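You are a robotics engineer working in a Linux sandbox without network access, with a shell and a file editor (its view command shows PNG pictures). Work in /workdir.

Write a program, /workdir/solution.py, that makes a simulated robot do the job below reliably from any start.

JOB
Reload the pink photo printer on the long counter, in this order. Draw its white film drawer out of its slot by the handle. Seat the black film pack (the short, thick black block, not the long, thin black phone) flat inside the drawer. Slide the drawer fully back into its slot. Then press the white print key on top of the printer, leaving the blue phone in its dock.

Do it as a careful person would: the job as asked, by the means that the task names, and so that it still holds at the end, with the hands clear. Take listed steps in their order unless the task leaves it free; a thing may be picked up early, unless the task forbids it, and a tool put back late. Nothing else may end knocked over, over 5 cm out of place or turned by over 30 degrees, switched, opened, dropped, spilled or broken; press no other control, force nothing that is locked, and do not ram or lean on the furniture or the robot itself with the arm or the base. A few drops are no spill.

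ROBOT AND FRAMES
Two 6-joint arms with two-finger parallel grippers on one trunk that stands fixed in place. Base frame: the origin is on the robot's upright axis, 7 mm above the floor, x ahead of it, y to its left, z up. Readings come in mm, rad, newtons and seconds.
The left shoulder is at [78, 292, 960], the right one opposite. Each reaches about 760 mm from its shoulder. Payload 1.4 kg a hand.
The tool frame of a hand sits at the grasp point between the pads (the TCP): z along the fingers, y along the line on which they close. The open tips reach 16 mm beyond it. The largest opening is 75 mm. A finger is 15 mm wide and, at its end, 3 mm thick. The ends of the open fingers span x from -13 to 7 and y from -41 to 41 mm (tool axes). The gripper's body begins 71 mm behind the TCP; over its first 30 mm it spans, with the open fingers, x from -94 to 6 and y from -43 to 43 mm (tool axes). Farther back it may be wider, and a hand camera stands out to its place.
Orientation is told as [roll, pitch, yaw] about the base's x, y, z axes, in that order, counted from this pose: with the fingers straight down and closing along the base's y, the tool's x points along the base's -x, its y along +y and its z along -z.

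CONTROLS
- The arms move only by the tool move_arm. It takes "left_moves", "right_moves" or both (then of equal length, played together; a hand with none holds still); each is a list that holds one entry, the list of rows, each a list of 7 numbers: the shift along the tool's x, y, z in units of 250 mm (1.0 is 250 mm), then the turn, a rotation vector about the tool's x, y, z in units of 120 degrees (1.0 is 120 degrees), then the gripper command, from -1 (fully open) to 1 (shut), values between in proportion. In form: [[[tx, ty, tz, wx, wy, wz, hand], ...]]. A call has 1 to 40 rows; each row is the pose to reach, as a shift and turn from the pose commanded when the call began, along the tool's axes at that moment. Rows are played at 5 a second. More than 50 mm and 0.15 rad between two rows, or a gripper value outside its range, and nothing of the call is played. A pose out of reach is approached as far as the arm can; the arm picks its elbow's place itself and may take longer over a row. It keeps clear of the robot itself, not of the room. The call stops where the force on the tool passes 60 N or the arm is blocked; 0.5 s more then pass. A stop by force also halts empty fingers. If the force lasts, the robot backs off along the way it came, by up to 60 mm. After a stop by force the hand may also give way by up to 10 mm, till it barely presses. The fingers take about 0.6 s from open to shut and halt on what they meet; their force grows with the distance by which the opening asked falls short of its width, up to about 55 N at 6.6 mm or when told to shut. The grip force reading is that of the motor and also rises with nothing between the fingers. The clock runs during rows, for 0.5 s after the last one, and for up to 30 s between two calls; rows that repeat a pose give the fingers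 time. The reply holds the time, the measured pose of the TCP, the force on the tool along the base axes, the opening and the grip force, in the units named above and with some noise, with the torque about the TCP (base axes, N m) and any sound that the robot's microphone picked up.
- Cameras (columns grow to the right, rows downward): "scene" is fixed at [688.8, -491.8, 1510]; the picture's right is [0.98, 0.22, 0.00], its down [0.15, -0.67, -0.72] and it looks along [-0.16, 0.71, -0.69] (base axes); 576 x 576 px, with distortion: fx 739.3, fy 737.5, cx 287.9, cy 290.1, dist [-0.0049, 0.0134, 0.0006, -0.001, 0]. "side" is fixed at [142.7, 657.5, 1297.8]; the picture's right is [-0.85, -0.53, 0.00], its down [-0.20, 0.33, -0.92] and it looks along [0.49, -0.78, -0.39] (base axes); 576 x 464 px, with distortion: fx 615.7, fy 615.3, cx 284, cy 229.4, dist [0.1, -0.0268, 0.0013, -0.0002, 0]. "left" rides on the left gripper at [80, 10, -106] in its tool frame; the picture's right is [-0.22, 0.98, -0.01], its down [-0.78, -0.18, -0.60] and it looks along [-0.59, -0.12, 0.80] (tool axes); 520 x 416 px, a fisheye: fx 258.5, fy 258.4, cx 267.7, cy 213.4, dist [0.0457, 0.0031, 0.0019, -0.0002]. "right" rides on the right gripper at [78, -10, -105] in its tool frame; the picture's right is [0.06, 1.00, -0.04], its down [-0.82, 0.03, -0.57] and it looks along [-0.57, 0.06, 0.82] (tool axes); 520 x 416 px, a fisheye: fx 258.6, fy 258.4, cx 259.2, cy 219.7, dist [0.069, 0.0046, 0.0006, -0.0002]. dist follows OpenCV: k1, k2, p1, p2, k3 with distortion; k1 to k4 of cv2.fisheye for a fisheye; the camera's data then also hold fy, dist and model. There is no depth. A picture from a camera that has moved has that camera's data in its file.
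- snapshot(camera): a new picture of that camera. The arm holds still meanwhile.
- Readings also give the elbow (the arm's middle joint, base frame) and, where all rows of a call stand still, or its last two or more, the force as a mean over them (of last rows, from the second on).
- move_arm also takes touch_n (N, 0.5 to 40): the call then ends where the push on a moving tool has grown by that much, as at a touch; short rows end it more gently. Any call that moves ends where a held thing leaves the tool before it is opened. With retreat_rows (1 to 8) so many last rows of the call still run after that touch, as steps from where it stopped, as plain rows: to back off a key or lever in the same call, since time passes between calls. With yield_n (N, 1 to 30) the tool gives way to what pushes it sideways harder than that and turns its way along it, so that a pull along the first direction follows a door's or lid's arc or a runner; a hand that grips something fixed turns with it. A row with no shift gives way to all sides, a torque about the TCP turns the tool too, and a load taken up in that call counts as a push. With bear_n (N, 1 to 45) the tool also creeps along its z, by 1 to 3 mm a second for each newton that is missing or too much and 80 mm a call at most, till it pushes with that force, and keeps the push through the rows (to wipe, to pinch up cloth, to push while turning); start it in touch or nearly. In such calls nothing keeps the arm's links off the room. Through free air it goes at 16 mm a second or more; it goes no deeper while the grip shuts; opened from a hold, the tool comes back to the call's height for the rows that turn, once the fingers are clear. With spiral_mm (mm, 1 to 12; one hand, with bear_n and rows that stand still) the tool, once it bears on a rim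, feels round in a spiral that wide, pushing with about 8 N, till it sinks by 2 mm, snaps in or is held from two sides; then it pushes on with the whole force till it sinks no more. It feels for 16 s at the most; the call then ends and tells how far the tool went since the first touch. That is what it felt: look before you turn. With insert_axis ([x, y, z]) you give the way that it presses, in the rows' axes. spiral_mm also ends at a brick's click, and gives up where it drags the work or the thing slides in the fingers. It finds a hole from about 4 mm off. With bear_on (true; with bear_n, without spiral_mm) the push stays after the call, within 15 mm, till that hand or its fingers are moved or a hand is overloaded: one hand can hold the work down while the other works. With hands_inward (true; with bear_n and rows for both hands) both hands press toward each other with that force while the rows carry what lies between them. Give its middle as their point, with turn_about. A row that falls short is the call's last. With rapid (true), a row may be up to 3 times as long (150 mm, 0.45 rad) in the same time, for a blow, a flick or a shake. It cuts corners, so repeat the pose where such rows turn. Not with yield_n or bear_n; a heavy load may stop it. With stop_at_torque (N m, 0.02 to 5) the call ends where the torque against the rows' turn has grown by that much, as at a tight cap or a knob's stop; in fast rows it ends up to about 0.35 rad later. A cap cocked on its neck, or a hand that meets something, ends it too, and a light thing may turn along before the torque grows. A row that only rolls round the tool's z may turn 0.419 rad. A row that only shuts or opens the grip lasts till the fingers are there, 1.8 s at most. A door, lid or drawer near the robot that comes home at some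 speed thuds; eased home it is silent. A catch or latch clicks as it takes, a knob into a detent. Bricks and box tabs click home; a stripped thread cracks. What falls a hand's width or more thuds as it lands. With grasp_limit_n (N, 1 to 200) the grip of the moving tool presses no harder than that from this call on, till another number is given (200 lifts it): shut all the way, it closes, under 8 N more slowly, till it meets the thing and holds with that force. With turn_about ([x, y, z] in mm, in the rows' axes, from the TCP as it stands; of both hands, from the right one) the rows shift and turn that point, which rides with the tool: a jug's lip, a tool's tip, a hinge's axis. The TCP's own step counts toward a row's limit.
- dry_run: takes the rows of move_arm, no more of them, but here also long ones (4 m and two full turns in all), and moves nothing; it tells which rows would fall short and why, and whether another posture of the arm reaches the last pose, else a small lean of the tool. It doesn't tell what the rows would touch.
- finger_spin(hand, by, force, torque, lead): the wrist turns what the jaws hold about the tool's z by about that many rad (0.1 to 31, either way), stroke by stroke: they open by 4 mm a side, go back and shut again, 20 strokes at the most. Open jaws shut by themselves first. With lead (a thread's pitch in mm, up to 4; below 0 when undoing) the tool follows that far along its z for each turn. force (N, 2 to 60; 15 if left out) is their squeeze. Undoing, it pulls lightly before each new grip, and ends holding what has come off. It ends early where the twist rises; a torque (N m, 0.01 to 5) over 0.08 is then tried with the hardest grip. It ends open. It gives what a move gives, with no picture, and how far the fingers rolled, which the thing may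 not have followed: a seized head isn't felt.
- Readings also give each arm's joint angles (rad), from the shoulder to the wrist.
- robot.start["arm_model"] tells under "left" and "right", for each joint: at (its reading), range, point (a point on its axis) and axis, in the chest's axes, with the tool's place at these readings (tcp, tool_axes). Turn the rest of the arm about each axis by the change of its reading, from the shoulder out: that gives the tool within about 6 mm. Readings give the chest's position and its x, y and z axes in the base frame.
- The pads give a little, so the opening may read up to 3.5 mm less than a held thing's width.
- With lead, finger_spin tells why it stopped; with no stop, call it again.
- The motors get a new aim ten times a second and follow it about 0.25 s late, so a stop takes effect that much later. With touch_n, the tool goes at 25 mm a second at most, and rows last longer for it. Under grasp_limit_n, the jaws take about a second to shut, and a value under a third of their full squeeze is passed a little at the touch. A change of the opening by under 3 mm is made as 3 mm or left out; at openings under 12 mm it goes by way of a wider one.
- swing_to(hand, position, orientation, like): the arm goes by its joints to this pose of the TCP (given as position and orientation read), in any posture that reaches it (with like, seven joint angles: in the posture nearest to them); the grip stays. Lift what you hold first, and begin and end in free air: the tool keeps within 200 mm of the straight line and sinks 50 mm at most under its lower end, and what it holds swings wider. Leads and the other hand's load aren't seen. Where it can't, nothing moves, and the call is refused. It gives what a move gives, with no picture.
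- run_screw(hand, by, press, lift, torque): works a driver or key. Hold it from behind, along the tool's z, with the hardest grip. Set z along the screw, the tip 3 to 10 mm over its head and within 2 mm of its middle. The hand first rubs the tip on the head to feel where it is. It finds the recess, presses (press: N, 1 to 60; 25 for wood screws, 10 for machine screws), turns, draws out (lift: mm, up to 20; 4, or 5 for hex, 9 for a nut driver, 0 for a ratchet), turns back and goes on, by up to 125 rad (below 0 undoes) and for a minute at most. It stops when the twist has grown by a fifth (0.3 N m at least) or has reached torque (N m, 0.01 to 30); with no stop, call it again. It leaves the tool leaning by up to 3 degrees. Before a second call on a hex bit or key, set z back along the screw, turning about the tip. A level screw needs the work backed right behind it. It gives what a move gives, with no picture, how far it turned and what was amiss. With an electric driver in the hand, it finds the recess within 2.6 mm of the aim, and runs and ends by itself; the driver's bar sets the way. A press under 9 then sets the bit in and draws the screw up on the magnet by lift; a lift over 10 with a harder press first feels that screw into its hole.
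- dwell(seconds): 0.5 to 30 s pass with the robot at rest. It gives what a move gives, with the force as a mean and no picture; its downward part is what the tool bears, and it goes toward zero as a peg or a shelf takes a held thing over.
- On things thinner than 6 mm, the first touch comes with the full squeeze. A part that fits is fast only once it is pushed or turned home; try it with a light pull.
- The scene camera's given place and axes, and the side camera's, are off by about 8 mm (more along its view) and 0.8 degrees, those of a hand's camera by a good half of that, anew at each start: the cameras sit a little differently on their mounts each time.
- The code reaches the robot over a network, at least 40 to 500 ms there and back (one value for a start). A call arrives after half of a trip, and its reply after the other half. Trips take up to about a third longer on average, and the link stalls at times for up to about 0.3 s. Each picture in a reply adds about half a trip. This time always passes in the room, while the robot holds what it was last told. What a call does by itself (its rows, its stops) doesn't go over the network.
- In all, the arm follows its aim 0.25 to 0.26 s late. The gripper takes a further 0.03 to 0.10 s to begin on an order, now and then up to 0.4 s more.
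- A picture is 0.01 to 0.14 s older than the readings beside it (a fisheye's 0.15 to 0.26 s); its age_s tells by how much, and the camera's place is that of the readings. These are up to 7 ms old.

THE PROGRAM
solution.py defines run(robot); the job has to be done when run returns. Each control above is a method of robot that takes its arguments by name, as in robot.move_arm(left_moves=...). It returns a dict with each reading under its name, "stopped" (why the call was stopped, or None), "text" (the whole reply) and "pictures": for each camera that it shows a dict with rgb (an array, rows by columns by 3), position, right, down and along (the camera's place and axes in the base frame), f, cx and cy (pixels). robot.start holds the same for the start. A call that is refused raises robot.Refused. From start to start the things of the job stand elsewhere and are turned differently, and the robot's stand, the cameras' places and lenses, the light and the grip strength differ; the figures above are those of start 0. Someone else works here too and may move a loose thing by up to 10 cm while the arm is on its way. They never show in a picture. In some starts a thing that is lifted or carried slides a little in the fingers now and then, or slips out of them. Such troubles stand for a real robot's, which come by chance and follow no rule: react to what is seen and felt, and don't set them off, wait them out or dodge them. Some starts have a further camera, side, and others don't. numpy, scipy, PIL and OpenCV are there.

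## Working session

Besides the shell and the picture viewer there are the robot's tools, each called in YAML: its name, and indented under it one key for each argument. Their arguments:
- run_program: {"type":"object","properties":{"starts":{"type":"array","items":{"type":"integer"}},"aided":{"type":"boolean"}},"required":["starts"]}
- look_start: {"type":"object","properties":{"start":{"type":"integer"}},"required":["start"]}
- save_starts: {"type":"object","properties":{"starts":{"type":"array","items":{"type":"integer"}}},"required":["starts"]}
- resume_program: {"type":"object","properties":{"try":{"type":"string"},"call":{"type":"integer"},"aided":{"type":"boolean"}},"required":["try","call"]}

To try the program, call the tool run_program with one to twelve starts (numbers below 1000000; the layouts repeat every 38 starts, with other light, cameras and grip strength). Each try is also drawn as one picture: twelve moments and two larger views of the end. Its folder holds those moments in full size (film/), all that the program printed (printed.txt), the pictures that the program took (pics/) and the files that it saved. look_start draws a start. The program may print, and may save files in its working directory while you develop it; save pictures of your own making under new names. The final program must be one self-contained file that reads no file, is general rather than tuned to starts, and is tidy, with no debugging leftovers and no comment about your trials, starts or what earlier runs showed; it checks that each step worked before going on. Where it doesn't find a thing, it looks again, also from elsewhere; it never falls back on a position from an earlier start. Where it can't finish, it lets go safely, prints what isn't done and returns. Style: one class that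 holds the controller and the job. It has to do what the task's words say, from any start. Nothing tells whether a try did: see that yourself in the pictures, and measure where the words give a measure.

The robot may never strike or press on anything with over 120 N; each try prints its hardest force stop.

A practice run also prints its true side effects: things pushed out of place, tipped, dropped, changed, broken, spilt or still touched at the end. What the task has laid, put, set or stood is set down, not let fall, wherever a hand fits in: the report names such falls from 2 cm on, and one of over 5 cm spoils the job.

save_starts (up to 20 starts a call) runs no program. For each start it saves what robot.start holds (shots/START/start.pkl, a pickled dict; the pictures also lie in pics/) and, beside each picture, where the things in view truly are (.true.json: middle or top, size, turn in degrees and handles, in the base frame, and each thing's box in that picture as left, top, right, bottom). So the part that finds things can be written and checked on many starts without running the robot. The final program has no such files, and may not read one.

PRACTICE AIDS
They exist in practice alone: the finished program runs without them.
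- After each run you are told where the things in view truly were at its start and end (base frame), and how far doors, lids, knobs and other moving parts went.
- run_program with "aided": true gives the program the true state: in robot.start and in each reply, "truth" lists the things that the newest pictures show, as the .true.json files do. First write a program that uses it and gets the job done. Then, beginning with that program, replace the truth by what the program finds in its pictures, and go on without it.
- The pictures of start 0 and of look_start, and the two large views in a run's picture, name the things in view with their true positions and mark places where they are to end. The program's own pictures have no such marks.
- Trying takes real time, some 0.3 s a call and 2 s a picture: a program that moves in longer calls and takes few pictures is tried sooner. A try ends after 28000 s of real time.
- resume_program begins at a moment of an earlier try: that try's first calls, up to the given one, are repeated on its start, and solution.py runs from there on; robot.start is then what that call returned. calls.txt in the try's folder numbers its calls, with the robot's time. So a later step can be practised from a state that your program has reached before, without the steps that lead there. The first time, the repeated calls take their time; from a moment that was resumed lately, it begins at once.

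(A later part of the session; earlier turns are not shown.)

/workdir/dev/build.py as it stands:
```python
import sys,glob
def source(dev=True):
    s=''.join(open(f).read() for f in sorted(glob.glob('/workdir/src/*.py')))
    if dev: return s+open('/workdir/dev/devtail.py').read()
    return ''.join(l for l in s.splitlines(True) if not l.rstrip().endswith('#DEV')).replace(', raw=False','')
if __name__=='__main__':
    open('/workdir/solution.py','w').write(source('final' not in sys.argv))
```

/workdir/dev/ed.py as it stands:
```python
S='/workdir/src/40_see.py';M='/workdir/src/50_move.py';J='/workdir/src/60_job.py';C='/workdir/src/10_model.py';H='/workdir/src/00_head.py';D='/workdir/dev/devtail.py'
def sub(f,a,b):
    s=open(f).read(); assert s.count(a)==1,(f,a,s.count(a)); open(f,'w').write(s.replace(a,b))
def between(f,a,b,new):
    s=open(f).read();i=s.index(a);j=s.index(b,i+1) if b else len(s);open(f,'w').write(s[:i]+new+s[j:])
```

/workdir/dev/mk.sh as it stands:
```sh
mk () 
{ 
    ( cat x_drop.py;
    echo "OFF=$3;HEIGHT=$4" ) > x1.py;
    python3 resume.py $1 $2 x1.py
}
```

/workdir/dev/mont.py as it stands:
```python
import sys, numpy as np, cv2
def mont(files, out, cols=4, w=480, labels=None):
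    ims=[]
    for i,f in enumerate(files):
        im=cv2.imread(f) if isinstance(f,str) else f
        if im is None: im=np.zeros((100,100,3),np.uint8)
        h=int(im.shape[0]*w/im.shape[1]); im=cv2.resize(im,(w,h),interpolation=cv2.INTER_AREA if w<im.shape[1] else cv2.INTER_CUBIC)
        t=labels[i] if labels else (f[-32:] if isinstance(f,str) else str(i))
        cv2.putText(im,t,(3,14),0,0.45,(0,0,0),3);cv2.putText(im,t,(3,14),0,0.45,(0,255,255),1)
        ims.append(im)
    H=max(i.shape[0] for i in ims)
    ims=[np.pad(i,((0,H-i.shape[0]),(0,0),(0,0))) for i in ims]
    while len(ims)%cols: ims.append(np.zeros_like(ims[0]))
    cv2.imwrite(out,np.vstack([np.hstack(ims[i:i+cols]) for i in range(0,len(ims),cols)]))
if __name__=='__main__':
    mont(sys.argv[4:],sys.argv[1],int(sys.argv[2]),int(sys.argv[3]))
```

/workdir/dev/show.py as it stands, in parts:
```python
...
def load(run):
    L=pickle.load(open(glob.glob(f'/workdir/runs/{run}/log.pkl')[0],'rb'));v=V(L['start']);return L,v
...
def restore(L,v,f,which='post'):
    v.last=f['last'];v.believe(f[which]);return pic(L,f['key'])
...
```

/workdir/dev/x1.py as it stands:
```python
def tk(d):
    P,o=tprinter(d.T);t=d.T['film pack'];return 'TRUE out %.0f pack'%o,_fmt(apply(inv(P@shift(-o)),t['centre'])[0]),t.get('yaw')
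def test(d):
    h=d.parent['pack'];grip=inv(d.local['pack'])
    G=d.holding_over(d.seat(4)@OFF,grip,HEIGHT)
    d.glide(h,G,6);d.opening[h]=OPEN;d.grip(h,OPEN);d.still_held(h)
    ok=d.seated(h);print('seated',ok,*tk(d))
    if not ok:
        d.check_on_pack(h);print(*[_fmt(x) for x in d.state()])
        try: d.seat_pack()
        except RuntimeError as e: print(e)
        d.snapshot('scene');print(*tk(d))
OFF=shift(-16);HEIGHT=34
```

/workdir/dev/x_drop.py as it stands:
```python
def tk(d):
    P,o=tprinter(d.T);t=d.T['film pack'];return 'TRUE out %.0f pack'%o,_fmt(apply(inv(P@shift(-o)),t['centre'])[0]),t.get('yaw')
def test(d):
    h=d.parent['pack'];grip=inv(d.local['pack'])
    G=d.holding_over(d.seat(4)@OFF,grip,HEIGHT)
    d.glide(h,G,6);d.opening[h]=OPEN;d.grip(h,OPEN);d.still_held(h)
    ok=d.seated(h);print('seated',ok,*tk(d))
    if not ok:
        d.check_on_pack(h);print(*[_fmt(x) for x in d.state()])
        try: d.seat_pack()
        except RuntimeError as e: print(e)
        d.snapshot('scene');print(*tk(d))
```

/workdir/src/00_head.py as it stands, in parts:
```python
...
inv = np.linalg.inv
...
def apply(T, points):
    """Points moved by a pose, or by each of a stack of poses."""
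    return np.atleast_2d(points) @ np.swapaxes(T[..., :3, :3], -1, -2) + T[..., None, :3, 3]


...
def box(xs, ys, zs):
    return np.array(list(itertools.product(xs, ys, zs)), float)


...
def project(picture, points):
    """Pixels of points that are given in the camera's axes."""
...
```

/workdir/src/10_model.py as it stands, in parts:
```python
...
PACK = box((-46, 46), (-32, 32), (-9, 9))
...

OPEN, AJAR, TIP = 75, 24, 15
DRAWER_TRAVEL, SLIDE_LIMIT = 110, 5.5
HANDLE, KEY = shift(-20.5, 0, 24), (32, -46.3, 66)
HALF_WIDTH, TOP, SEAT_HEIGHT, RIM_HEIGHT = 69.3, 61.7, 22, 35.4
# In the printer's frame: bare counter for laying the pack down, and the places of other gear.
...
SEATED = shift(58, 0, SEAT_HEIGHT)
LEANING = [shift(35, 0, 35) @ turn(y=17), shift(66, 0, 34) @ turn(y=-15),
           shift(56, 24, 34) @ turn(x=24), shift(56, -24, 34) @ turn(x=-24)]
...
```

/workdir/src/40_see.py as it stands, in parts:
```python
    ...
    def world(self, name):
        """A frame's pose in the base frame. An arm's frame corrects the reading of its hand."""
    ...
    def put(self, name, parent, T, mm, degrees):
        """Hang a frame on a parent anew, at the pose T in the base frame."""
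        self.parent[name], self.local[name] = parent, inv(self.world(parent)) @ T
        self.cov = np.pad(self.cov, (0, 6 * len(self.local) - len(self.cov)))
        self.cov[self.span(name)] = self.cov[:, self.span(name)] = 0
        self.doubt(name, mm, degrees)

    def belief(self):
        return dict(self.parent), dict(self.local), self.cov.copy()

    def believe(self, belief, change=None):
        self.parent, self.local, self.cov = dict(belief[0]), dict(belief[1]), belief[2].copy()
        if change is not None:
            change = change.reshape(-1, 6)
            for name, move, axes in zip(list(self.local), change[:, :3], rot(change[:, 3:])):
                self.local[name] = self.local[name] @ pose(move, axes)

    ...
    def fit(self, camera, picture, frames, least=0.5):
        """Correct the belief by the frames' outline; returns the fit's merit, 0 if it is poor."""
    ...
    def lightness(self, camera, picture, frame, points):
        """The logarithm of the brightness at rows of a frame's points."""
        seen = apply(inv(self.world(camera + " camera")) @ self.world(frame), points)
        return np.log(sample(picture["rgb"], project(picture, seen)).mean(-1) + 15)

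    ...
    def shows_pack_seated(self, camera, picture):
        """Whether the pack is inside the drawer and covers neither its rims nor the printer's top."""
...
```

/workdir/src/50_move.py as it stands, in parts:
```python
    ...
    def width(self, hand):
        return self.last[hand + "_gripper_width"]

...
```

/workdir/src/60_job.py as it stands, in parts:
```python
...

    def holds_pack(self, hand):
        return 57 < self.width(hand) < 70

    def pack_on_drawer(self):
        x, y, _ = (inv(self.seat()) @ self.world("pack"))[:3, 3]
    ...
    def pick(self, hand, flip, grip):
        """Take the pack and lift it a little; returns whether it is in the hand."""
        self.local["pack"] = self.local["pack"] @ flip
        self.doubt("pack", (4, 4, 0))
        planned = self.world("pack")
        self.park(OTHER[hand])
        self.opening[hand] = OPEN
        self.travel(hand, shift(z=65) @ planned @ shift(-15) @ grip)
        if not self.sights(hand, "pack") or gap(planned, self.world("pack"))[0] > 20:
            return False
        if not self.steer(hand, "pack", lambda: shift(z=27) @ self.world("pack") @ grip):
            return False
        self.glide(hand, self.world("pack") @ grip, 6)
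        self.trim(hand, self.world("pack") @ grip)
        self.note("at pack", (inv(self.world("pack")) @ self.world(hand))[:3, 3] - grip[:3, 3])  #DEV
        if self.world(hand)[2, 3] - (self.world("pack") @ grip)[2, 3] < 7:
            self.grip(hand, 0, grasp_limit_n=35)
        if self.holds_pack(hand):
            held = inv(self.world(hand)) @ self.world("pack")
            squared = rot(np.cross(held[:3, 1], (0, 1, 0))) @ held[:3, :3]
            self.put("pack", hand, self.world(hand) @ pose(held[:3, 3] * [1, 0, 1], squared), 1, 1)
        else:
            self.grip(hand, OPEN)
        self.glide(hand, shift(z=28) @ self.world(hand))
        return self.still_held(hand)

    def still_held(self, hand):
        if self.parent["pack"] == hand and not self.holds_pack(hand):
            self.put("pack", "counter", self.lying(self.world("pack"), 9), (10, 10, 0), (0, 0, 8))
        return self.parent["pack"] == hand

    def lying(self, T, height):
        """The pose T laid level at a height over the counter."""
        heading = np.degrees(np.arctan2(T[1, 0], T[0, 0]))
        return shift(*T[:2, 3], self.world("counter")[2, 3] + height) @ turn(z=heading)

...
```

resume_program:
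  try: "028_start39"
  call: 61
  aided: true

```text
start 39: the program ran to its end; ended at 127 s after 27 calls; force stops 0; side effects: none; picture: runs/033_start39/film.png
truly, at the start (base frame, mm): film drawer middle [747.0, 101.0, 822.0], slid to 0.0 (shut 0.0, open 110.0); film pack middle [614.0, 3.0, 814.0], turned 22.0 degrees; photo printer print key middle [728.0, 53.0, 868.0], slid to -0.0 (shut 0.0, open 3.0); mobile phone middle [589.0, -335.0, 810.0], turned 133.0 degrees; card pouch middle [579.0, -459.0, 805.0], turned 96.0 degrees; card pouch middle [593.0, -588.0, 805.0], turned 96.0 degrees; second counter top drawer middle [703.0, -144.0, 614.0], slid to 0.0 (shut 0.0, open 448.0); printer bed middle [830.0, -378.0, 865.0], slid to 0.0 (shut -50.0, open 65.0); filament printer switch middle [753.0, -557.0, 856.0], slid to 0.0 (shut 0.0, open 12.0)
truly, at the end (base frame, mm): film drawer middle [639.0, 92.0, 822.0], slid to 108.6 (shut 0.0, open 110.0); film pack middle [638.0, 98.0, 827.0], turned 97.0 degrees; film drawer top [642.0, 92.0, 818.0], turned -85.0 degrees; photo printer print key middle [728.0, 53.0, 868.0], slid to -0.0 (shut 0.0, open 3.0); mobile phone middle [802.0, 129.0, 871.0], turned 95.0 degrees; photo printer middle [797.0, 68.0, 838.0], turned -85.0 degrees; card pouch middle [579.0, -459.0, 805.0], turned 96.0 degrees; mobile phone middle [589.0, -335.0, 810.0], turned 133.0 degrees; card pouch middle [593.0, -588.0, 805.0], turned 96.0 degrees; charging pad middle [824.0, 368.0, 812.0], turned -75.0 degrees; photo printer cord middle [982.0, 95.0, 832.0]; second counter top drawer middle [703.0, -144.0, 614.0], slid to 0.0 (shut 0.0, open 448.0); trip form middle [517.0, 500.0, 805.0],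 its own corners [[576.0, 614.0, 805.0], [429.0, 593.0, 805.0], [459.0, 385.0, 805.0], [605.0, 406.0, 805.0]], 100% lying open
truly, parts that move: film drawer slides from 0 (shut) to 110 (open) mm: 0 at the start, 0 to 110 on the way, 108.6 at the end; photo printer print key slides from 0 (shut) to 3 (open) mm: -0 at the start, -0 to -0 on the way, -0 at the end; second counter top drawer slides from 0 (shut) to 448 (open) mm: 0 at the start, 0 to 0 on the way, 0 at the end; printer bed slides from -50 (shut) to 65 (open) mm: 0 at the start, 0 to 0 on the way, 0 at the end; filament printer switch slides from 0 (shut) to 12 (open) mm: 0 at the start, 0 to 0 on the way, 0 at the end
seated False TRUE out 110 pack [43.9 5.6 34.0] 97.0
P [695.4 107.0 803.9 5.4] out 109.9 K counter [-67.1 0.66 34.3] [8.3 18.5 4.7]
TRUE out 109 pack [54.0 6.2 22.0] 97.0
```

```bash
cd /workdir && grep -h "grip .* 0 w [56]" runs/0{1[5-9],2,3}*/notes.txt | awk '{print $7}' | sort -n | uniq -c | tr '\n' ';'; echo; grep -h "glide .* w 6[4-9]" runs/0{1[5-9],2}*/notes.txt | awk '{print $NF}' | sort -n | uniq -c | tr '\n' ';'; cut -c1-170 runs/033_start39/notes.txt
```

```text
      6 6.0;     32 6.1;     23 6.2;      9 6.3;      8 6.4;      1 6.8;      6 63.2;      6 63.3;     11 63.4;      3 63.5;      1 63.6;      1 64.6;      1 66.9;
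      2 64.6;3 91s     glide left [611.6 99.5 869.7] err [0.61 0.95 -1.5] 0.22 q 0.95 w 63.5
4 93s     grip left 75 w 75.0 moved [-1.1 1.1 -1.6]
4 93s travel left [594.0 97.8 925.9] [12]
6 94s   fit left printer OK 0.78 370 P [696.1 107.5 803.9 5.5] out 109.7 arm [1.9 11.8 -3.8]
6 94s SEATED? -0.37 0.73 0.34
7 94s   fit left printer OK 0.79 370 P [696.1 107.5 803.9 5.5] out 109.7 arm [1.9 11.8 -3.8]
7 94s   fit left pack NO 0.33 40 K counter [-69.7 2.4 9.0] [-0.00 -0.00 0.30]
8 94s   fit left printer OK 0.79 370 P [696.1 107.5 803.9 5.5] out 109.8 arm [1.8 11.8 -3.8]
8 94s search left pack [0.40 -0.12 -0.18 -0.24 -0.38] [-0.38 0.40 -0.12 -0.18 -0.24]
8 94s   found False P [696.1 107.5 803.9 5.5] out 109.8 K counter [-69.7 2.4 9.0] [-0.00 -0.00 0.30]
9 94s   fit scene printer OK 0.85 322 P [696.2 106.8 803.8 5.4] out 109.9
9 94s search scene pack [0.58 0.33 0.30 0.26 -0.38] [0.33 0.58 0.30 0.26 -0.38]
9 94s   found True P [695.4 107.0 803.9 5.4] out 109.9 K counter [-67.1 0.66 34.3] [8.3 18.5 4.7]
9 94s touch 0.36
9 94s travel left [614.8 109.1 917.0] [-4 -4 -4 0]
11 104s   fit left printer OK 0.85 298 P [695.5 107.0 803.9 5.4] out 109.8 arm [-1.5 9.9 -3.4]
11 104s   fit left pack OK 0.85 106 K counter [-66.5 5.9 34.7] [7.0 15.8 2.0]
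12 106s     glide left [624.9 108.9 874.4] err [-1.0 1.4 -1.6] 0.26 q 1.0 w 0.00
14 109s     trim 2 err [-0.92 -0.21 -0.99] 0.44
15 109s   fit left printer OK 0.75 339 P [695.3 106.6 803.9 5.4] out 109.7 arm [-0.66 11.7 -2.3]
15 109s   fit left pack OK 0.59 83 K counter [-66.5 -4.4 33.7] [5.5 15.9 0.60]
16 110s     glide left [625.7 98.6 873.4] err [-0.10 0.15 0.10] 0.13 q 0.94 w 0.00
17 110s   fit left printer OK 0.73 337 P [695.2 106.3 803.9 5.4] out 109.7 arm [-0.48 12.5 -2.9]
17 110s   fit left pack OK 0.54 90 K counter [-66.1 -0.13 33.9] [6.0 16.2 1.4]
18 112s     trim 1 err [0.34 0.28 -0.92] 0.69
19 112s   fit left printer OK 0.71 333 P [696.1 107.1 803.9 5.5] out 109.6 arm [-0.68 10.0 -2.7]
19 112s   fit left pack OK 0.56 90 K counter [-66.1 -0.73 33.8] [6.4 16.7 2.2]
19 112s steer [2.4 0] [0.92 2.2 0.64]
20 114s     glide left [627.2 102.4 861.5] err [1.4 -0.46 0.56] 0.44 q 0.98 w 0.00
21 115s     glide left [627.2 102.4 859.5] err [1.8 -0.76 1.1] 0.39 q 0.99 w 0.00
22 116s     glide left [639.1 104.5 859.5] err [-2.1 3.1 -10.0] 1.3 q 0.89 w 0.00
23 118s     glide left [639.1 104.5 859.5] err [0.69 -0.80 -0.94] 0.21 q 0.88 w 0.00
24 120s     glide left [639.1 104.5 891.5] err [0.39 -0.40 1.7] 0.18 q 0.76 w 0.00
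24 120s travel left [594.1 97.0 925.9] [1]
26 126s   fit left printer OK 0.86 330 P [696.4 106.9 803.9 5.5] out 109.6 arm [0.71 10.5 -3.5]
26 126s SEATED? 0.94 0.78 0.42
```

```bash
cd /workdir/dev && python3 - <<'E'
from ed import *
sub(J,'''    def holds_pack(self, hand):
        return 57 < self.width(hand) < 70

''','')
sub(J,'''        if self.holds_pack(hand):
            held =''','''        if PACK_GRIP[0] < self.width(hand) < PACK_GRIP[1]:
            held =''')
sub(J,'''== hand and not self.holds_pack(hand):''','''== hand and self.width(hand) < PACK_GRIP[0]:''')
sub(C,'''OPEN, AJAR, TIP = 75, 24, 15
''','''OPEN, AJAR, TIP = 75, 24, 15
# The openings that are read with the pack, and nothing but the pack, between the fingers.
PACK_GRIP = (57, 66)
''')
sub('x_drop.py','d.still_held(h)',"d.put('pack','counter',d.lying(d.world('pack'),9),(10,10,0),(0,0,8))")
E
grep -n holds_pack ../src/*; source mk.sh; mk 028_start39 61 "shift(0,20)" 34
```

```text
(no output)
```

resume_program:
  try: "028_start39"
  call: 61
  aided: true

```text
start 39: the program ran to its end; ended at 94 s after 6 calls; force stops 0; side effects: none; picture: runs/034_start39/film.png
truly, at the start (base frame, mm): film drawer middle [747.0, 101.0, 822.0], slid to 0.0 (shut 0.0, open 110.0); film pack middle [614.0, 3.0, 814.0], turned 22.0 degrees; photo printer print key middle [728.0, 53.0, 868.0], slid to -0.0 (shut 0.0, open 3.0); mobile phone middle [589.0, -335.0, 810.0], turned 133.0 degrees; card pouch middle [579.0, -459.0, 805.0], turned 96.0 degrees; card pouch middle [593.0, -588.0, 805.0], turned 96.0 degrees; second counter top drawer middle [703.0, -144.0, 614.0], slid to 0.0 (shut 0.0, open 448.0); printer bed middle [830.0, -378.0, 865.0], slid to 0.0 (shut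 -50.0, open 65.0); filament printer switch middle [753.0, -557.0, 856.0], slid to 0.0 (shut 0.0, open 12.0)
truly, at the end (base frame, mm): film drawer middle [637.0, 91.0, 822.0], slid to 110.0 (shut 0.0, open 110.0); film pack middle [643.0, 105.0, 838.0], turned 96.0 degrees; film drawer top [641.0, 92.0, 818.0], turned -85.0 degrees; photo printer print key middle [728.0, 53.0, 868.0], slid to -0.0 (shut 0.0, open 3.0); mobile phone middle [802.0, 129.0, 871.0], turned 95.0 degrees; photo printer middle [797.0, 68.0, 838.0], turned -85.0 degrees; card pouch middle [579.0, -459.0, 805.0], turned 96.0 degrees; mobile phone middle [589.0, -335.0, 810.0], turned 133.0 degrees; card pouch middle [593.0, -588.0, 805.0], turned 96.0 degrees; charging pad middle [824.0, 368.0, 812.0], turned -75.0 degrees; photo printer cord middle [982.0, 95.0, 832.0]; second counter top drawer middle [703.0, -144.0, 614.0], slid to 0.0 (shut 0.0, open 448.0); trip form middle [517.0, 500.0, 805.0], its own corners [[576.0, 614.0, 805.0], [429.0, 593.0, 805.0], [459.0, 385.0, 805.0], [605.0, 406.0, 805.0]], 100% lying open
truly, parts that move: film drawer slides from 0 (shut) to 110 (open) mm: 0 at the start, 0 to 110 on the way, 110 at the end; photo printer print key slides from 0 (shut) to 3 (open) mm: -0 at the start, -0 to -0 on the way, -0 at the end; second counter top drawer slides from 0 (shut) to 448 (open) mm: 0 at the start, 0 to 0 on the way, 0 at the end; printer bed slides from -50 (shut) to 65 (open) mm: 0 at the start, 0 to 0 on the way, 0 at the end; filament printer switch slides from 0 (shut) to 12 (open) mm: 0 at the start, 0 to 0 on the way, 0 at the end
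seated True TRUE out 110 pack [61.6 13.1 33.0] 96.0
```

```bash
cd /workdir/dev && cut -c1-170 ../runs/034_start39/notes.txt; cat show.py; ls ../runs/034_start39/pics ../runs/034_start39/film; python3 - <<'E'
import cv2,glob
f=sorted(glob.glob('/workdir/runs/034_start39/pics/*left.png'))[-1]
g=sorted(glob.glob('/workdir/runs/033_start39/pics/*left.png'))[-1]
import numpy as np
im=np.hstack([cv2.resize(cv2.imread(x)[60:300,130:400],None,fx=3,fy=3,interpolation=cv2.INTER_CUBIC) for x in (f,g)])
cv2.imwrite('/workdir/view/a.png',im)
E
```

```text
3 91s     glide left [625.5 121.0 870.8] err [-0.46 -0.39 -3.0] 0.49 q 0.90 w 63.5
4 92s     grip left 75 w 75.0 moved [1.3 -0.30 0.80]
4 92s travel left [594.0 97.8 925.9] [8]
6 94s   fit left printer OK 0.77 380 P [696.1 107.6 803.9 5.5] out 109.6 arm [1.9 11.5 -3.4]
6 94s SEATED? 0.94 1.0 0.30
from vis import *
def load(run):
    L=pickle.load(open(glob.glob(f'/workdir/runs/{run}/log.pkl')[0],'rb'));v=V(L['start']);return L,v
def pic(L,key):
    p=dict(L['pics'][key]);p['rgb']=cv2.imdecode(p['rgb'],1);return p
def restore(L,v,f,which='post'):
    v.last=f['last'];v.believe(f[which]);return pic(L,f['key'])
if __name__=='__main__':
    ims=[];lab=[];crop='full' not in sys.argv
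    for a in sys.argv[1:]:
        if a=='full': continue
        if 'start' in a: L,v=load(a);run_=a;continue
        f=[f for f in L['fits'] if f['key'][0]==int(a)][-1];p=restore(L,v,f)
        ims.append(overlay(v,f['key'][1],p,[('printer','drawer'),('pack',)],crop=crop));lab.append('%s %s %s'%(run_,a,f['key'][1]))
    mont(ims,'/workdir/view/a.png',min(3,len(ims)),560,lab)
../runs/034_start39/film:
00_88s.png
01_88s.png
02_88s.png
03_94s.png
04_94s.png
05_94s.png
06_94s.png
07_94s.png
08_94s.png
09_94s.png
10_94s.png
11_94s.png

../runs/034_start39/pics:
078_left.json
078_left.png
085_left.json
085_left.png
```

View /workdir/view/a.png

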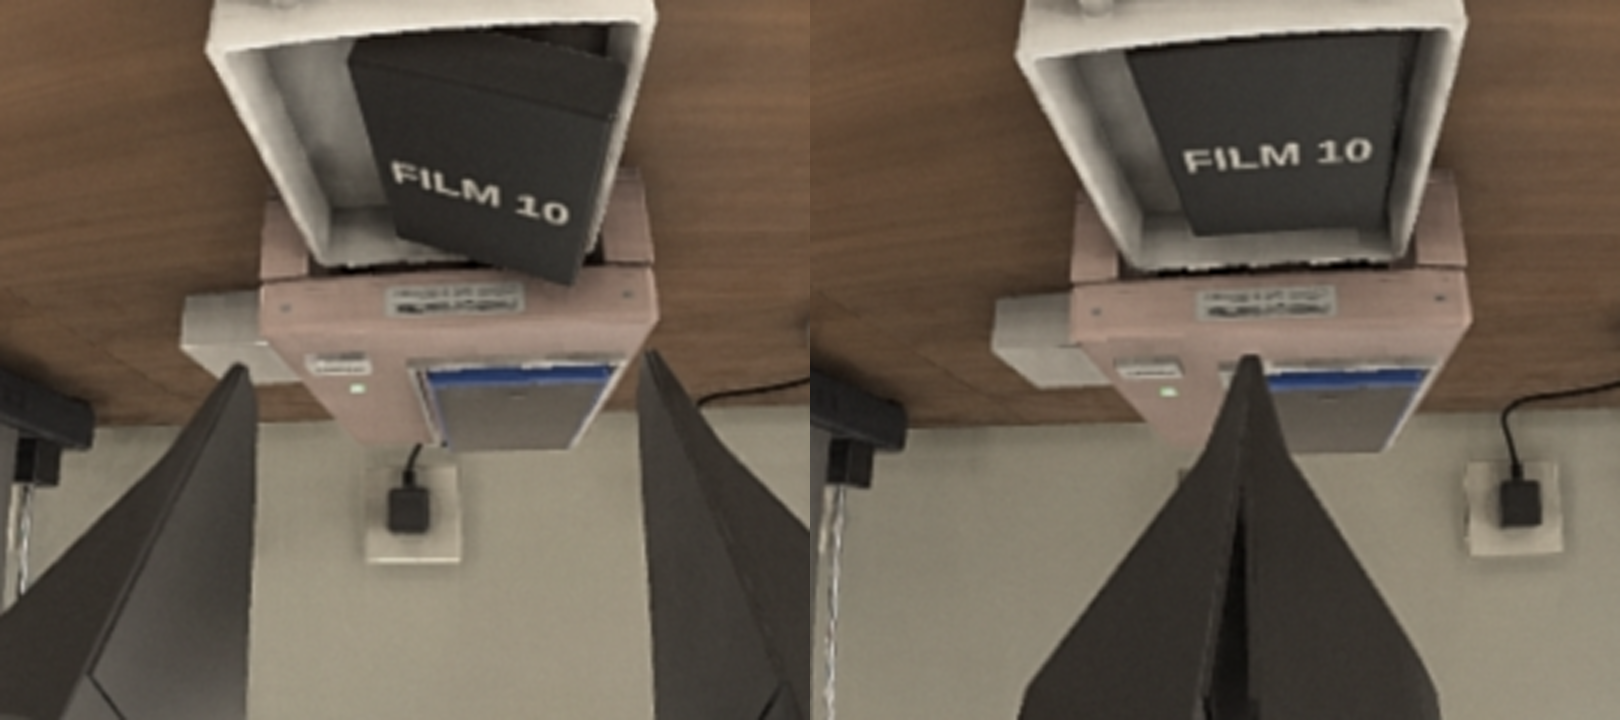

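```bash
cd /workdir/dev && cat vis.py && cat > tseat.py <<'E'
from show import *
import re
ims=[];lab=[]
for r in sorted(glob.glob('/workdir/runs/0[0-9][0-9]_*/notes.txt')):
    run_=r.split('/')[-2]
    if len(sys.argv)>1 and not any(run_.startswith(a) for a in sys.argv[1:]): continue
    calls=[int(l.split()[0]) for l in open(r) if 'SEATED?' in l]
    if not calls: continue
    try: L,v=load(run_)
    except Exception as e: print(run_,e);continue
    for c in calls:
        f=[f for f in L['fits'] if f['key'][0]==c][-1];p=restore(L,v,f);cam=f['key'][1]
        across=np.linspace(-46,46,47)
        face=v.lightness(cam,p,'printer',box([0],across,[44])[None])[0]
        middle = box(range(32, 90, 8), range(-14, 15, 7), [SEAT_HEIGHT + 9])[None]
        inside = np.percentile(v.lightness(cam, p, "drawer", middle), 65)
        prior=v.belief();out=[]
        for T,mm,dg in [(SEATED,(5,7,0),(0,0,8))]+[(T,(8,8,2),(4,4,8)) for T in LEANING]:
            v.believe(prior);v.put('pack','counter',v.world('drawer')@T,mm,dg)
            m=v.fit(cam,p,('pack',),0.2);top=apply(inv(v.world('drawer'))@v.world('pack'),PACK)[:,2].max()
            out.append('%.2f/%2.0f'%(m,top))
        print(run_,c,'face min %.2f p10 %.2f med %.2f'%tuple(np.percentile(face,(0,10,50))-inside),*out,flush=True)
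        v.believe(prior)
        q=project(p,apply(inv(v.world(cam+' camera'))@v.world('drawer'),(58,0,30)))[0].astype(int)
        ims.append(np.ascontiguousarray(p['rgb'][max(q[1]-65,0):q[1]+65,q[0]-85:q[0]+85,::-1]));lab.append(run_)
W=340
rows=[np.hstack([cv2.putText(cv2.resize(im,(W,260)),l,(3,255),0,0.5,(0,255,255)) for im,l in zip(ims[i:i+6],lab[i:i+6])]+[np.zeros((260,W,3),np.uint8)]*(6-len(ims[i:i+6]))) for i in range(0,len(ims),6)]
cv2.imwrite('/workdir/view/a.png',np.vstack(rows))
E
python3 tseat.py
```

```text
import sys,os; sys.path.insert(0,'/workdir/dev')
os.environ['OPENBLAS_NUM_THREADS']='1'
import pickle,json,glob,time
from mont import mont
from build import source
exec(source())
def V(start):
    class R: Refused=KeyError
    R.start=start
    v=Dev(R);v.keep=lambda *a:None
    return v
np.set_printoptions(precision=1,suppress=True,linewidth=220)
def truth(ts,T=None):
    T={} if T is None else T
    for t in ts or []:
        if 'top' not in t: T[t['name']]=t
    return T
def tprinter(T):
    d=T['film drawer'];R=rot([0,0,np.arctan2(-d['axis'][1],-d['axis'][0])])
    return pose((np.array(d['centre'])+R@[-54.5+d['now'],0,-17]+np.array(d['handles'][0])+R@[20+d['now'],0,-24])/2,R),d['now']
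def tpack(T):
    t=T['film pack'];return shift(*t['centre'])@turn(z=(t['yaw']+180)%180-90)
def shot(i):
    st=pickle.load(open(f'/workdir/shots/{i}/start.pkl','rb'))
    return st,truth(json.load(open(f'/workdir/shots/{i}/pics/000_scene.true.json'))['things'])
def overlay(v,cam,pic,groups,S=3,crop=True):
    im=cv2.resize(pic['rgb'][...,::-1],None,fx=S,fy=S,interpolation=cv2.INTER_CUBIC);al=[]
    for fr,col in zip(groups,[(0,255,0),(0,255,255),(255,255,0)]):
        e=v.outline(cam,pic,fr)
        if not len(e['line']):continue
        px=v.motion(cam,pic,e)[0];al.append(px);ag=v.agreement(pic,.8,e,px[None])[0]
        for p,a in zip(px,ag): cv2.circle(im,tuple(np.round(((p+.5)*S-.5)*16).astype(int)),20,col if a>.25 else (0,0,255),-1,cv2.LINE_AA,4)
    if crop and al:
        a=np.vstack(al)*S;c=(a.min(0)+a.max(0))/2;h=max((a.max(0)-a.min(0))/[1.25,1])/2+25;h=np.array([h*1.25,h])
        lo=np.maximum(c-h,0).astype(int);hi=(c+h).astype(int);im=im[lo[1]:hi[1],lo[0]:hi[0]]
        H=int(im.shape[1]/1.25)
        im=np.pad(im,((0,max(0,H-im.shape[0])),(0,max(0,int(im.shape[0]*1.25)-im.shape[1])),(0,0)))
    return im
009_start1 78 face min 0.25 p10 0.26 med 0.31 0.58/31 0.75/59 0.74/49 0.49/45 0.52/55
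009_start2 65 face min 0.50 p10 0.52 med 0.56 0.81/31 0.79/54 0.68/51 0.73/45 0.72/44
009_start3 94 face min -0.02 p10 0.07 med 0.13 0.75/31 0.76/63 0.73/51 0.56/50 0.63/45
009_start4 92 face min 0.31 p10 0.35 med 0.39 0.76/31 0.76/62 0.56/60 0.65/50 0.47/49
009_start5 66 face min -0.04 p10 -0.01 med 0.04 0.75/31 0.78/59 0.56/50 0.51/51 0.59/49
009_start6 78 face min 0.31 p10 0.34 med 0.44 0.78/31 0.80/59 0.74/47 0.66/50 0.52/48
010_start10 50 face min 0.03 p10 0.09 med 0.15 0.72/31 0.79/58 0.70/48 0.56/48 0.47/52
010_start11 45 face min 0.15 p10 0.19 med 0.25 0.79/31 0.80/59 0.71/50 0.61/53 0.66/44
010_start12 60 face min 0.42 p10 0.46 med 0.50 0.73/31 0.81/62 0.66/48 0.59/54 0.50/49
010_start13 61 face min 0.54 p10 0.57 med 0.62 0.76/31 0.75/55 0.44/59 0.58/56 0.62/46
010_start4 73 face min 0.41 p10 0.43 med 0.49 0.80/31 0.82/58 0.46/48 0.63/48 0.63/53
010_start7 56 face min 0.38 p10 0.38 med 0.41 0.53/31 0.77/55 0.53/47 0.52/48 0.57/49
010_start8 64 face min 0.45 p10 0.48 med 0.51 0.54/31 0.76/61 0.72/47 0.54/53 0.49/48
010_start9 70 face min 0.64 p10 0.65 med 0.70 0.79/31 0.76/57 0.67/50 0.68/49 0.71/45
014_start13 107 face min 0.49 p10 0.52 med 0.57 0.77/31 0.67/54 0.62/50 0.64/49 0.62/48
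014_start4 92 face min 0.43 p10 0.46 med 0.53 0.80/31 0.85/54 0.76/47 0.44/47 0.61/50
014_start8 113 face min 0.49 p10 0.51 med 0.55 0.65/31 0.72/66 0.67/48 0.56/49 0.53/53
026_start13 112 face min 0.47 p10 0.51 med 0.54 0.71/31 0.72/49 0.66/49 0.60/47 0.57/53
026_start14 68 face min 0.38 p10 0.39 med 0.45 0.66/31 0.73/59 0.65/46 0.58/49 0.45/49
026_start15 86 face min 0.27 p10 0.28 med 0.33 0.74/31 0.80/56 0.68/50 0.58/45 0.62/53
026_start8 119 face min 0.48 p10 0.49 med 0.53 0.68/31 0.74/66 0.63/49 0.54/51 0.50/50
027_start0 86 face min 0.24 p10 0.26 med 0.32 0.75/31 0.78/56 0.70/51 0.58/50 0.58/46
027_start16 99 face min 0.33 p10 0.40 med 0.47 0.66/31 0.77/65 0.63/47 0.55/50 0.53/50
027_start18 91 face min 0.22 p10 0.23 med 0.28 0.62/31 0.73/57 0.53/52 0.59/52 0.55/46
027_start19 83 face min 0.31 p10 0.36 med 0.42 0.72/31 0.70/51 0.61/47 0.58/48 0.57/49
027_start5 82 face min -0.12 p10 -0.09 med -0.01 0.55/31 0.72/56 0.70/46 0.50/53 0.50/50
028_start17 80 face min 0.16 p10 0.18 med 0.23 0.73/31 0.80/54 0.69/48 0.42/47 0.55/50
028_start39 78 face min 0.48 p10 0.51 med 0.58 0.51/31 0.70/70 0.70/50 0.64/54 0.47/50
028_start40 88 face min 0.27 p10 0.30 med 0.35 0.61/31 0.77/57 0.49/63 0.54/50 0.57/45
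028_start41 85 face min 0.14 p10 0.16 med 0.20 0.57/31 0.73/59 0.72/49 0.56/49 0.51/51
028_start42 105 face min 0.34 p10 0.38 med 0.42 0.63/31 0.81/64 0.63/48 0.43/50 0.51/53
028_start43 84 face min 0.38 p10 0.41 med 0.48 0.77/31 0.79/54 0.67/47 0.63/54 0.58/48
028_start44 93 face min 0.27 p10 0.31 med 0.37 0.67/31 0.80/61 0.64/48 0.61/51 0.56/50
028_start55 69 face min 0.14 p10 0.21 med 0.25 0.74/31 0.83/54 0.52/57 0.56/49 0.61/56
032_start39 6 face min 0.39 p10 0.44 med 0.51 0.39/31 0.77/54 0.63/49 0.55/50 0.45/49
032_start39 85 face min 0.42 p10 0.45 med 0.53 0.57/31 0.72/64 0.42/54 0.51/52 0.36/52
033_start39 6 face min 0.45 p10 0.48 med 0.51 0.38/31 0.76/59 0.63/49 0.56/52 0.46/52
033_start39 26 face min 0.49 p10 0.51 med 0.56 0.88/31 0.76/64 0.76/48 0.72/54 0.42/49
034_start39 6 face min 0.01 p10 0.09 med 0.67 0.68/31 0.60/65 0.67/48 0.83/50 0.56/43
```

View /workdir/view/a.png

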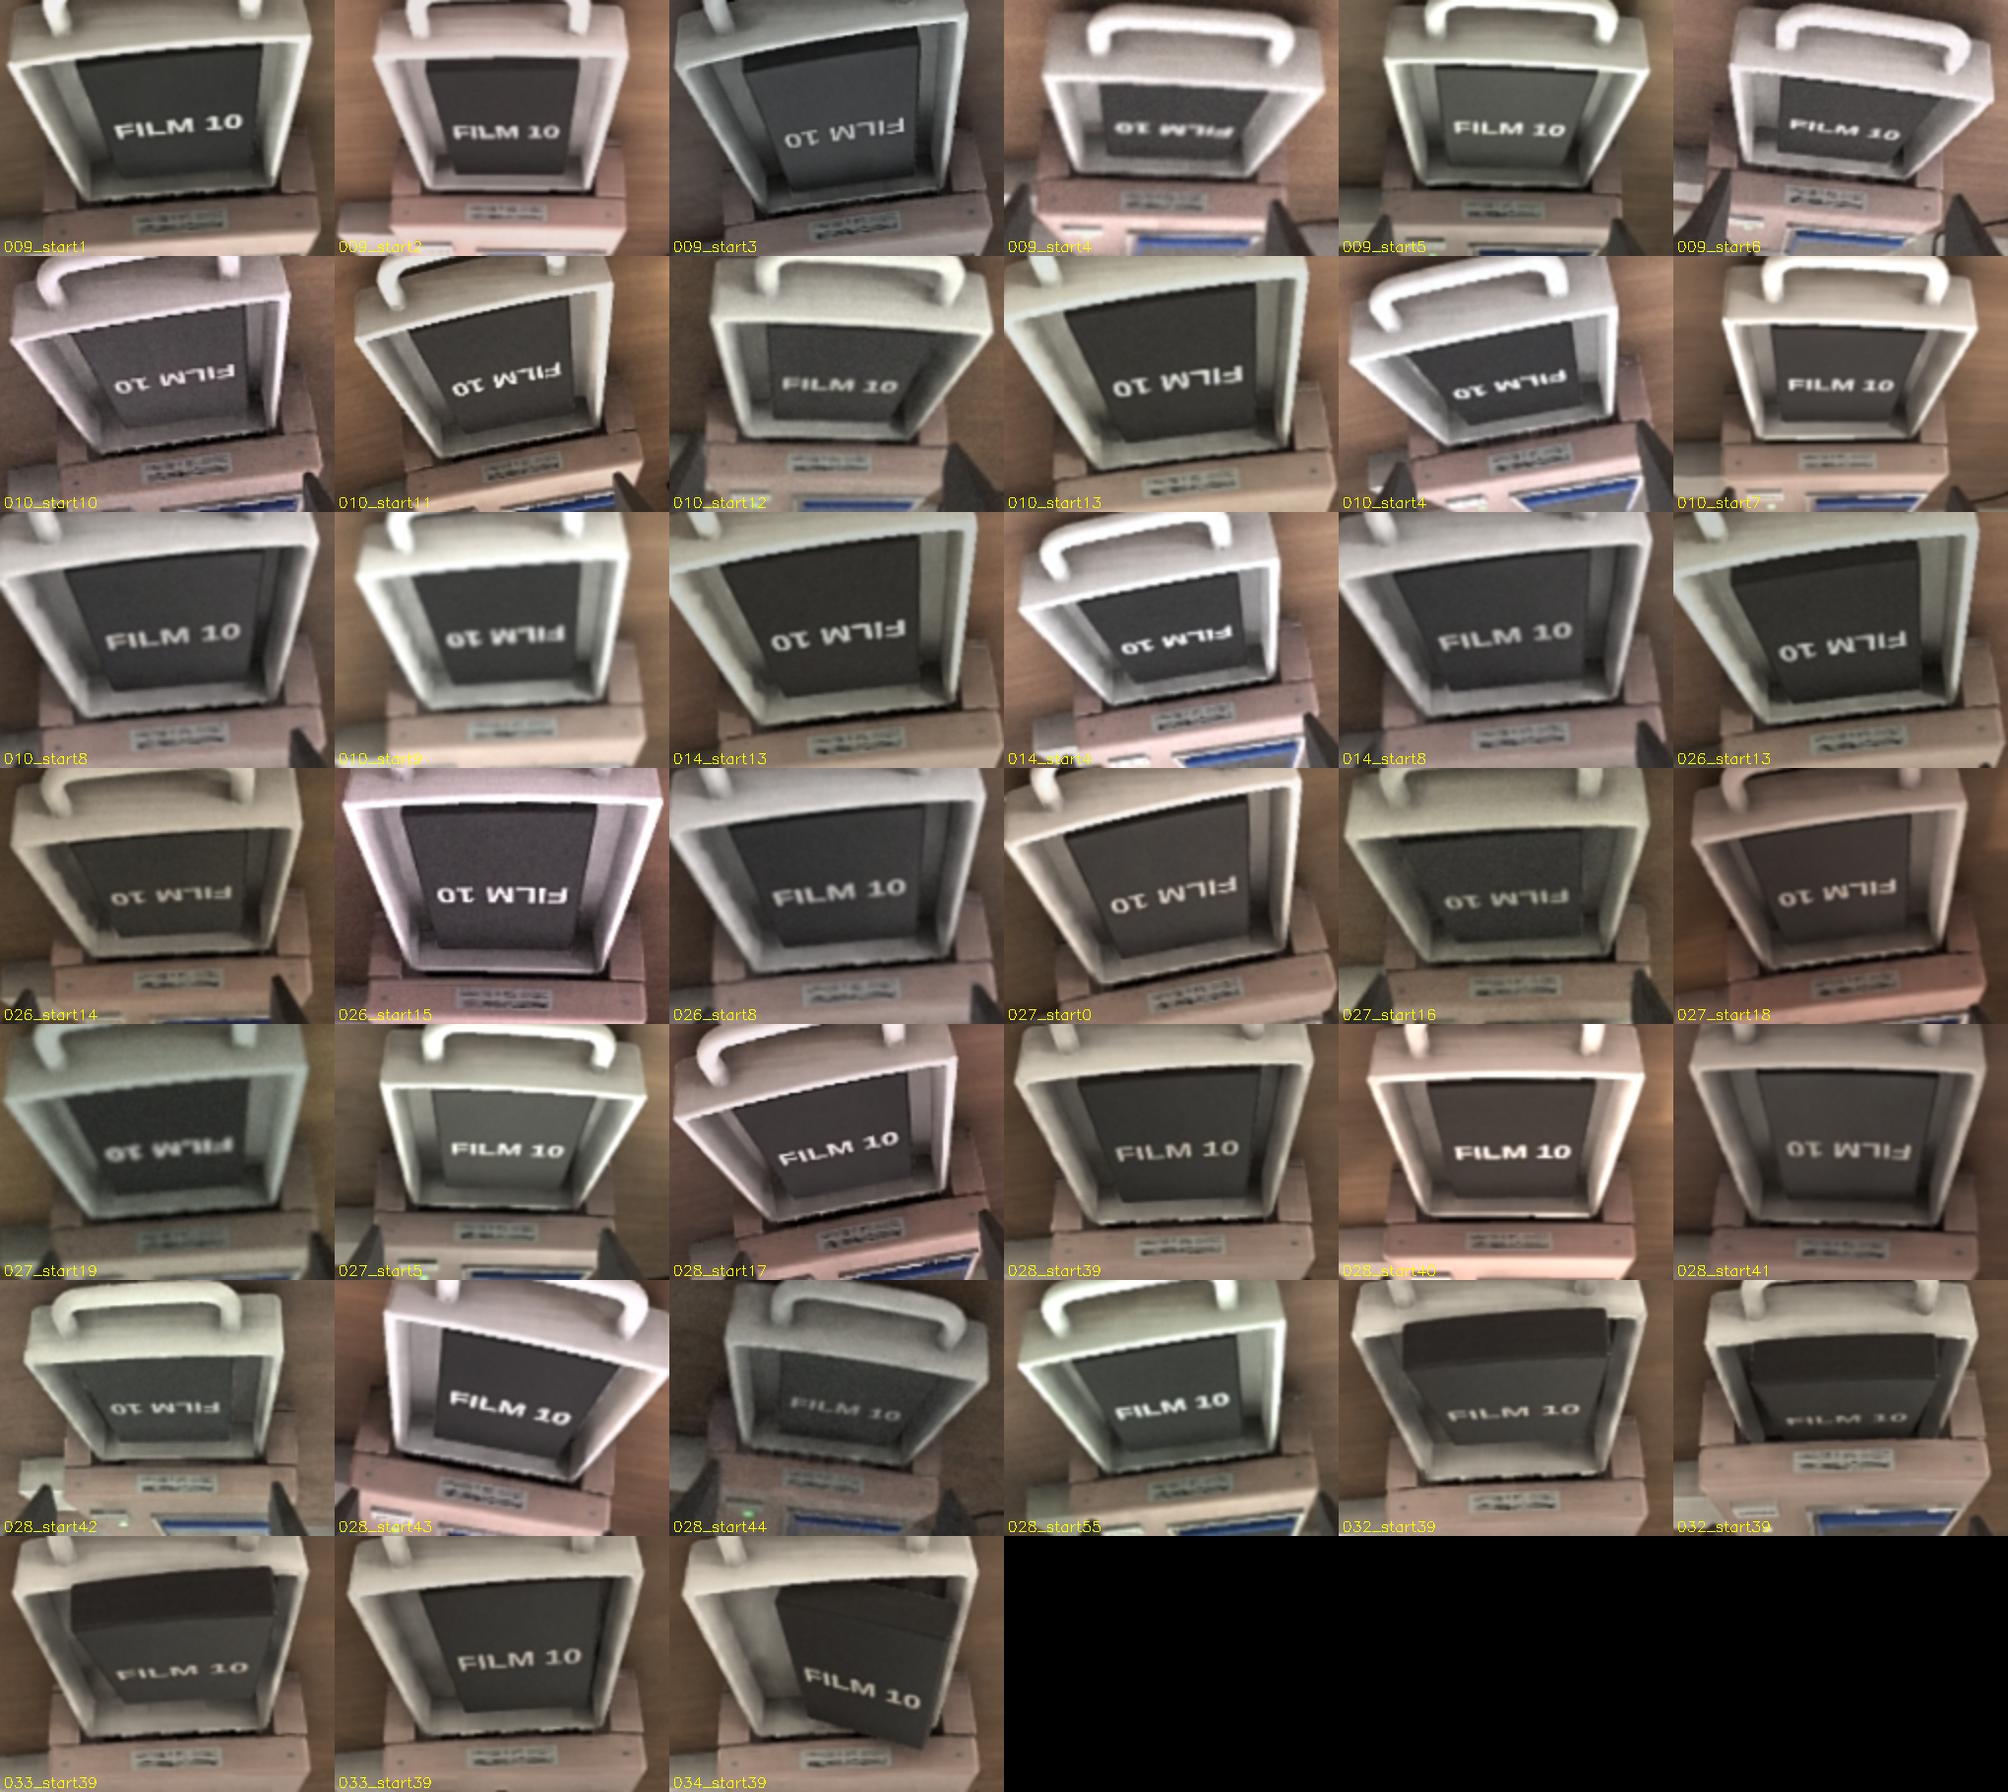

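```bash
cd /workdir/dev && cat > tseat.py <<'E'
from show import *
for r in sorted(glob.glob('/workdir/runs/0[0-9][0-9]_*/notes.txt')):
    run_=r.split('/')[-2]
    if len(sys.argv)>1 and not any(run_.startswith(a) for a in sys.argv[1:]): continue
    calls=[int(l.split()[0]) for l in open(r) if 'SEATED?' in l]
    if not calls: continue
    L,v=load(run_)
    for c in calls:
        f=[f for f in L['fits'] if f['key'][0]==c][-1];p=restore(L,v,f);cam=f['key'][1]
        across=np.linspace(-42,42,29)
        face=v.lightness(cam,p,'printer',box([0],across,[44])[None])[0]
        middle = box(range(32, 90, 8), range(-14, 15, 7), [SEAT_HEIGHT + 9])[None]
        inside = np.percentile(v.lightness(cam, p, "drawer", middle), 65)
        back=v.lightness(cam,p,'drawer',np.array([box([112],across,[z]) for z in (32,33.5,35)])).max(0)
        ok=v.shows_pack_seated(cam,p)
        print(run_,c,'face %.2f'%np.ptp(np.percentile(face,(3,85))),'back %.2f %.2f'%(np.ptp(np.percentile(back,(10,85))),np.percentile(back,10)-inside),ok,v.lines[-1].split('?')[1],flush=True)
E
python3 tseat.py
```

```text
009_start1 78 face 0.09 back 0.19 0.46 True  1.1 1.1 0.58
009_start2 65 face 0.09 back 0.04 0.77 True  1.1 1.1 0.66
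009_start3 94 face 0.17 back 0.18 0.13 True  0.72 0.63 0.35
009_start4 92 face 0.10 back 0.14 0.49 True  0.95 1.0 0.68
009_start5 66 face 0.09 back 0.18 0.12 True  0.70 0.63 0.46
009_start6 78 face 0.16 back 0.21 0.53 True  0.89 0.88 0.58
010_start10 50 face 0.14 back 0.19 0.23 True  0.76 0.67 0.44
010_start11 45 face 0.12 back 0.17 0.48 True  1.1 1.1 0.58
010_start12 60 face 0.09 back 0.20 0.63 True  0.87 0.79 0.56
010_start13 61 face 0.10 back 0.19 0.68 True  1.1 1.1 0.64
010_start4 73 face 0.11 back 0.21 0.67 True  1.1 1.2 0.71
010_start7 56 face 0.07 back 0.25 0.62 True  0.97 0.90 0.60
010_start8 64 face 0.09 back 0.20 0.59 True  0.94 0.81 0.51
010_start9 70 face 0.08 back 0.13 0.83 True  1.1 1.2 0.70
014_start13 107 face 0.09 back 0.17 0.79 True  1.1 1.0 0.62
014_start4 92 face 0.13 back 0.19 0.65 True  1.0 1.2 0.71
014_start8 113 face 0.09 back 0.14 0.75 True  0.99 0.86 0.52
026_start13 112 face 0.09 back 0.14 0.73 True  1.1 1.0 0.60
026_start14 68 face 0.12 back 0.09 0.63 True  0.87 0.77 0.51
026_start15 86 face 0.10 back 0.12 0.65 True  1.1 0.97 0.56
026_start8 119 face 0.08 back 0.19 0.64 True  0.96 0.82 0.55
027_start0 86 face 0.11 back 0.12 0.56 True  0.89 0.79 0.46
027_start16 99 face 0.18 back 0.13 0.52 True  0.86 0.77 0.49
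027_start18 91 face 0.10 back 0.22 0.38 True  0.90 0.94 0.49
027_start19 83 face 0.12 back 0.13 0.59 True  1.0 1.1 0.78
027_start5 82 face 0.15 back 0.23 0.07 True  0.65 0.59 0.46
028_start17 80 face 0.13 back 0.13 0.46 True  1.0 0.93 0.62
028_start39 78 face 0.12 back 0.13 0.68 True  0.86 0.79 0.47
028_start40 88 face 0.13 back 0.26 0.74 True  1.1 1.1 0.67
028_start41 85 face 0.12 back 0.15 0.26 True  0.65 0.64 0.38
028_start42 105 face 0.13 back 0.14 0.47 True  0.69 0.69 0.48
028_start43 84 face 0.11 back 0.13 0.67 True  1.1 1.1 0.69
028_start44 93 face 0.10 back 0.15 0.34 True  0.78 0.63 0.36
028_start55 69 face 0.14 back 0.16 0.30 True  0.95 0.97 0.65
032_start39 6 face 0.20 back 0.10 0.72 False  -0.36 0.72 0.39
032_start39 85 face 0.22 back 0.13 0.64 False  -0.17 0.83 0.18
033_start39 6 face 0.10 back 0.13 0.62 False  -0.37 0.73 0.34
033_start39 26 face 0.16 back 0.20 0.63 True  0.94 0.78 0.42
034_start39 6 face 0.78 back 0.90 -0.03 True  0.94 1.0 0.30
```

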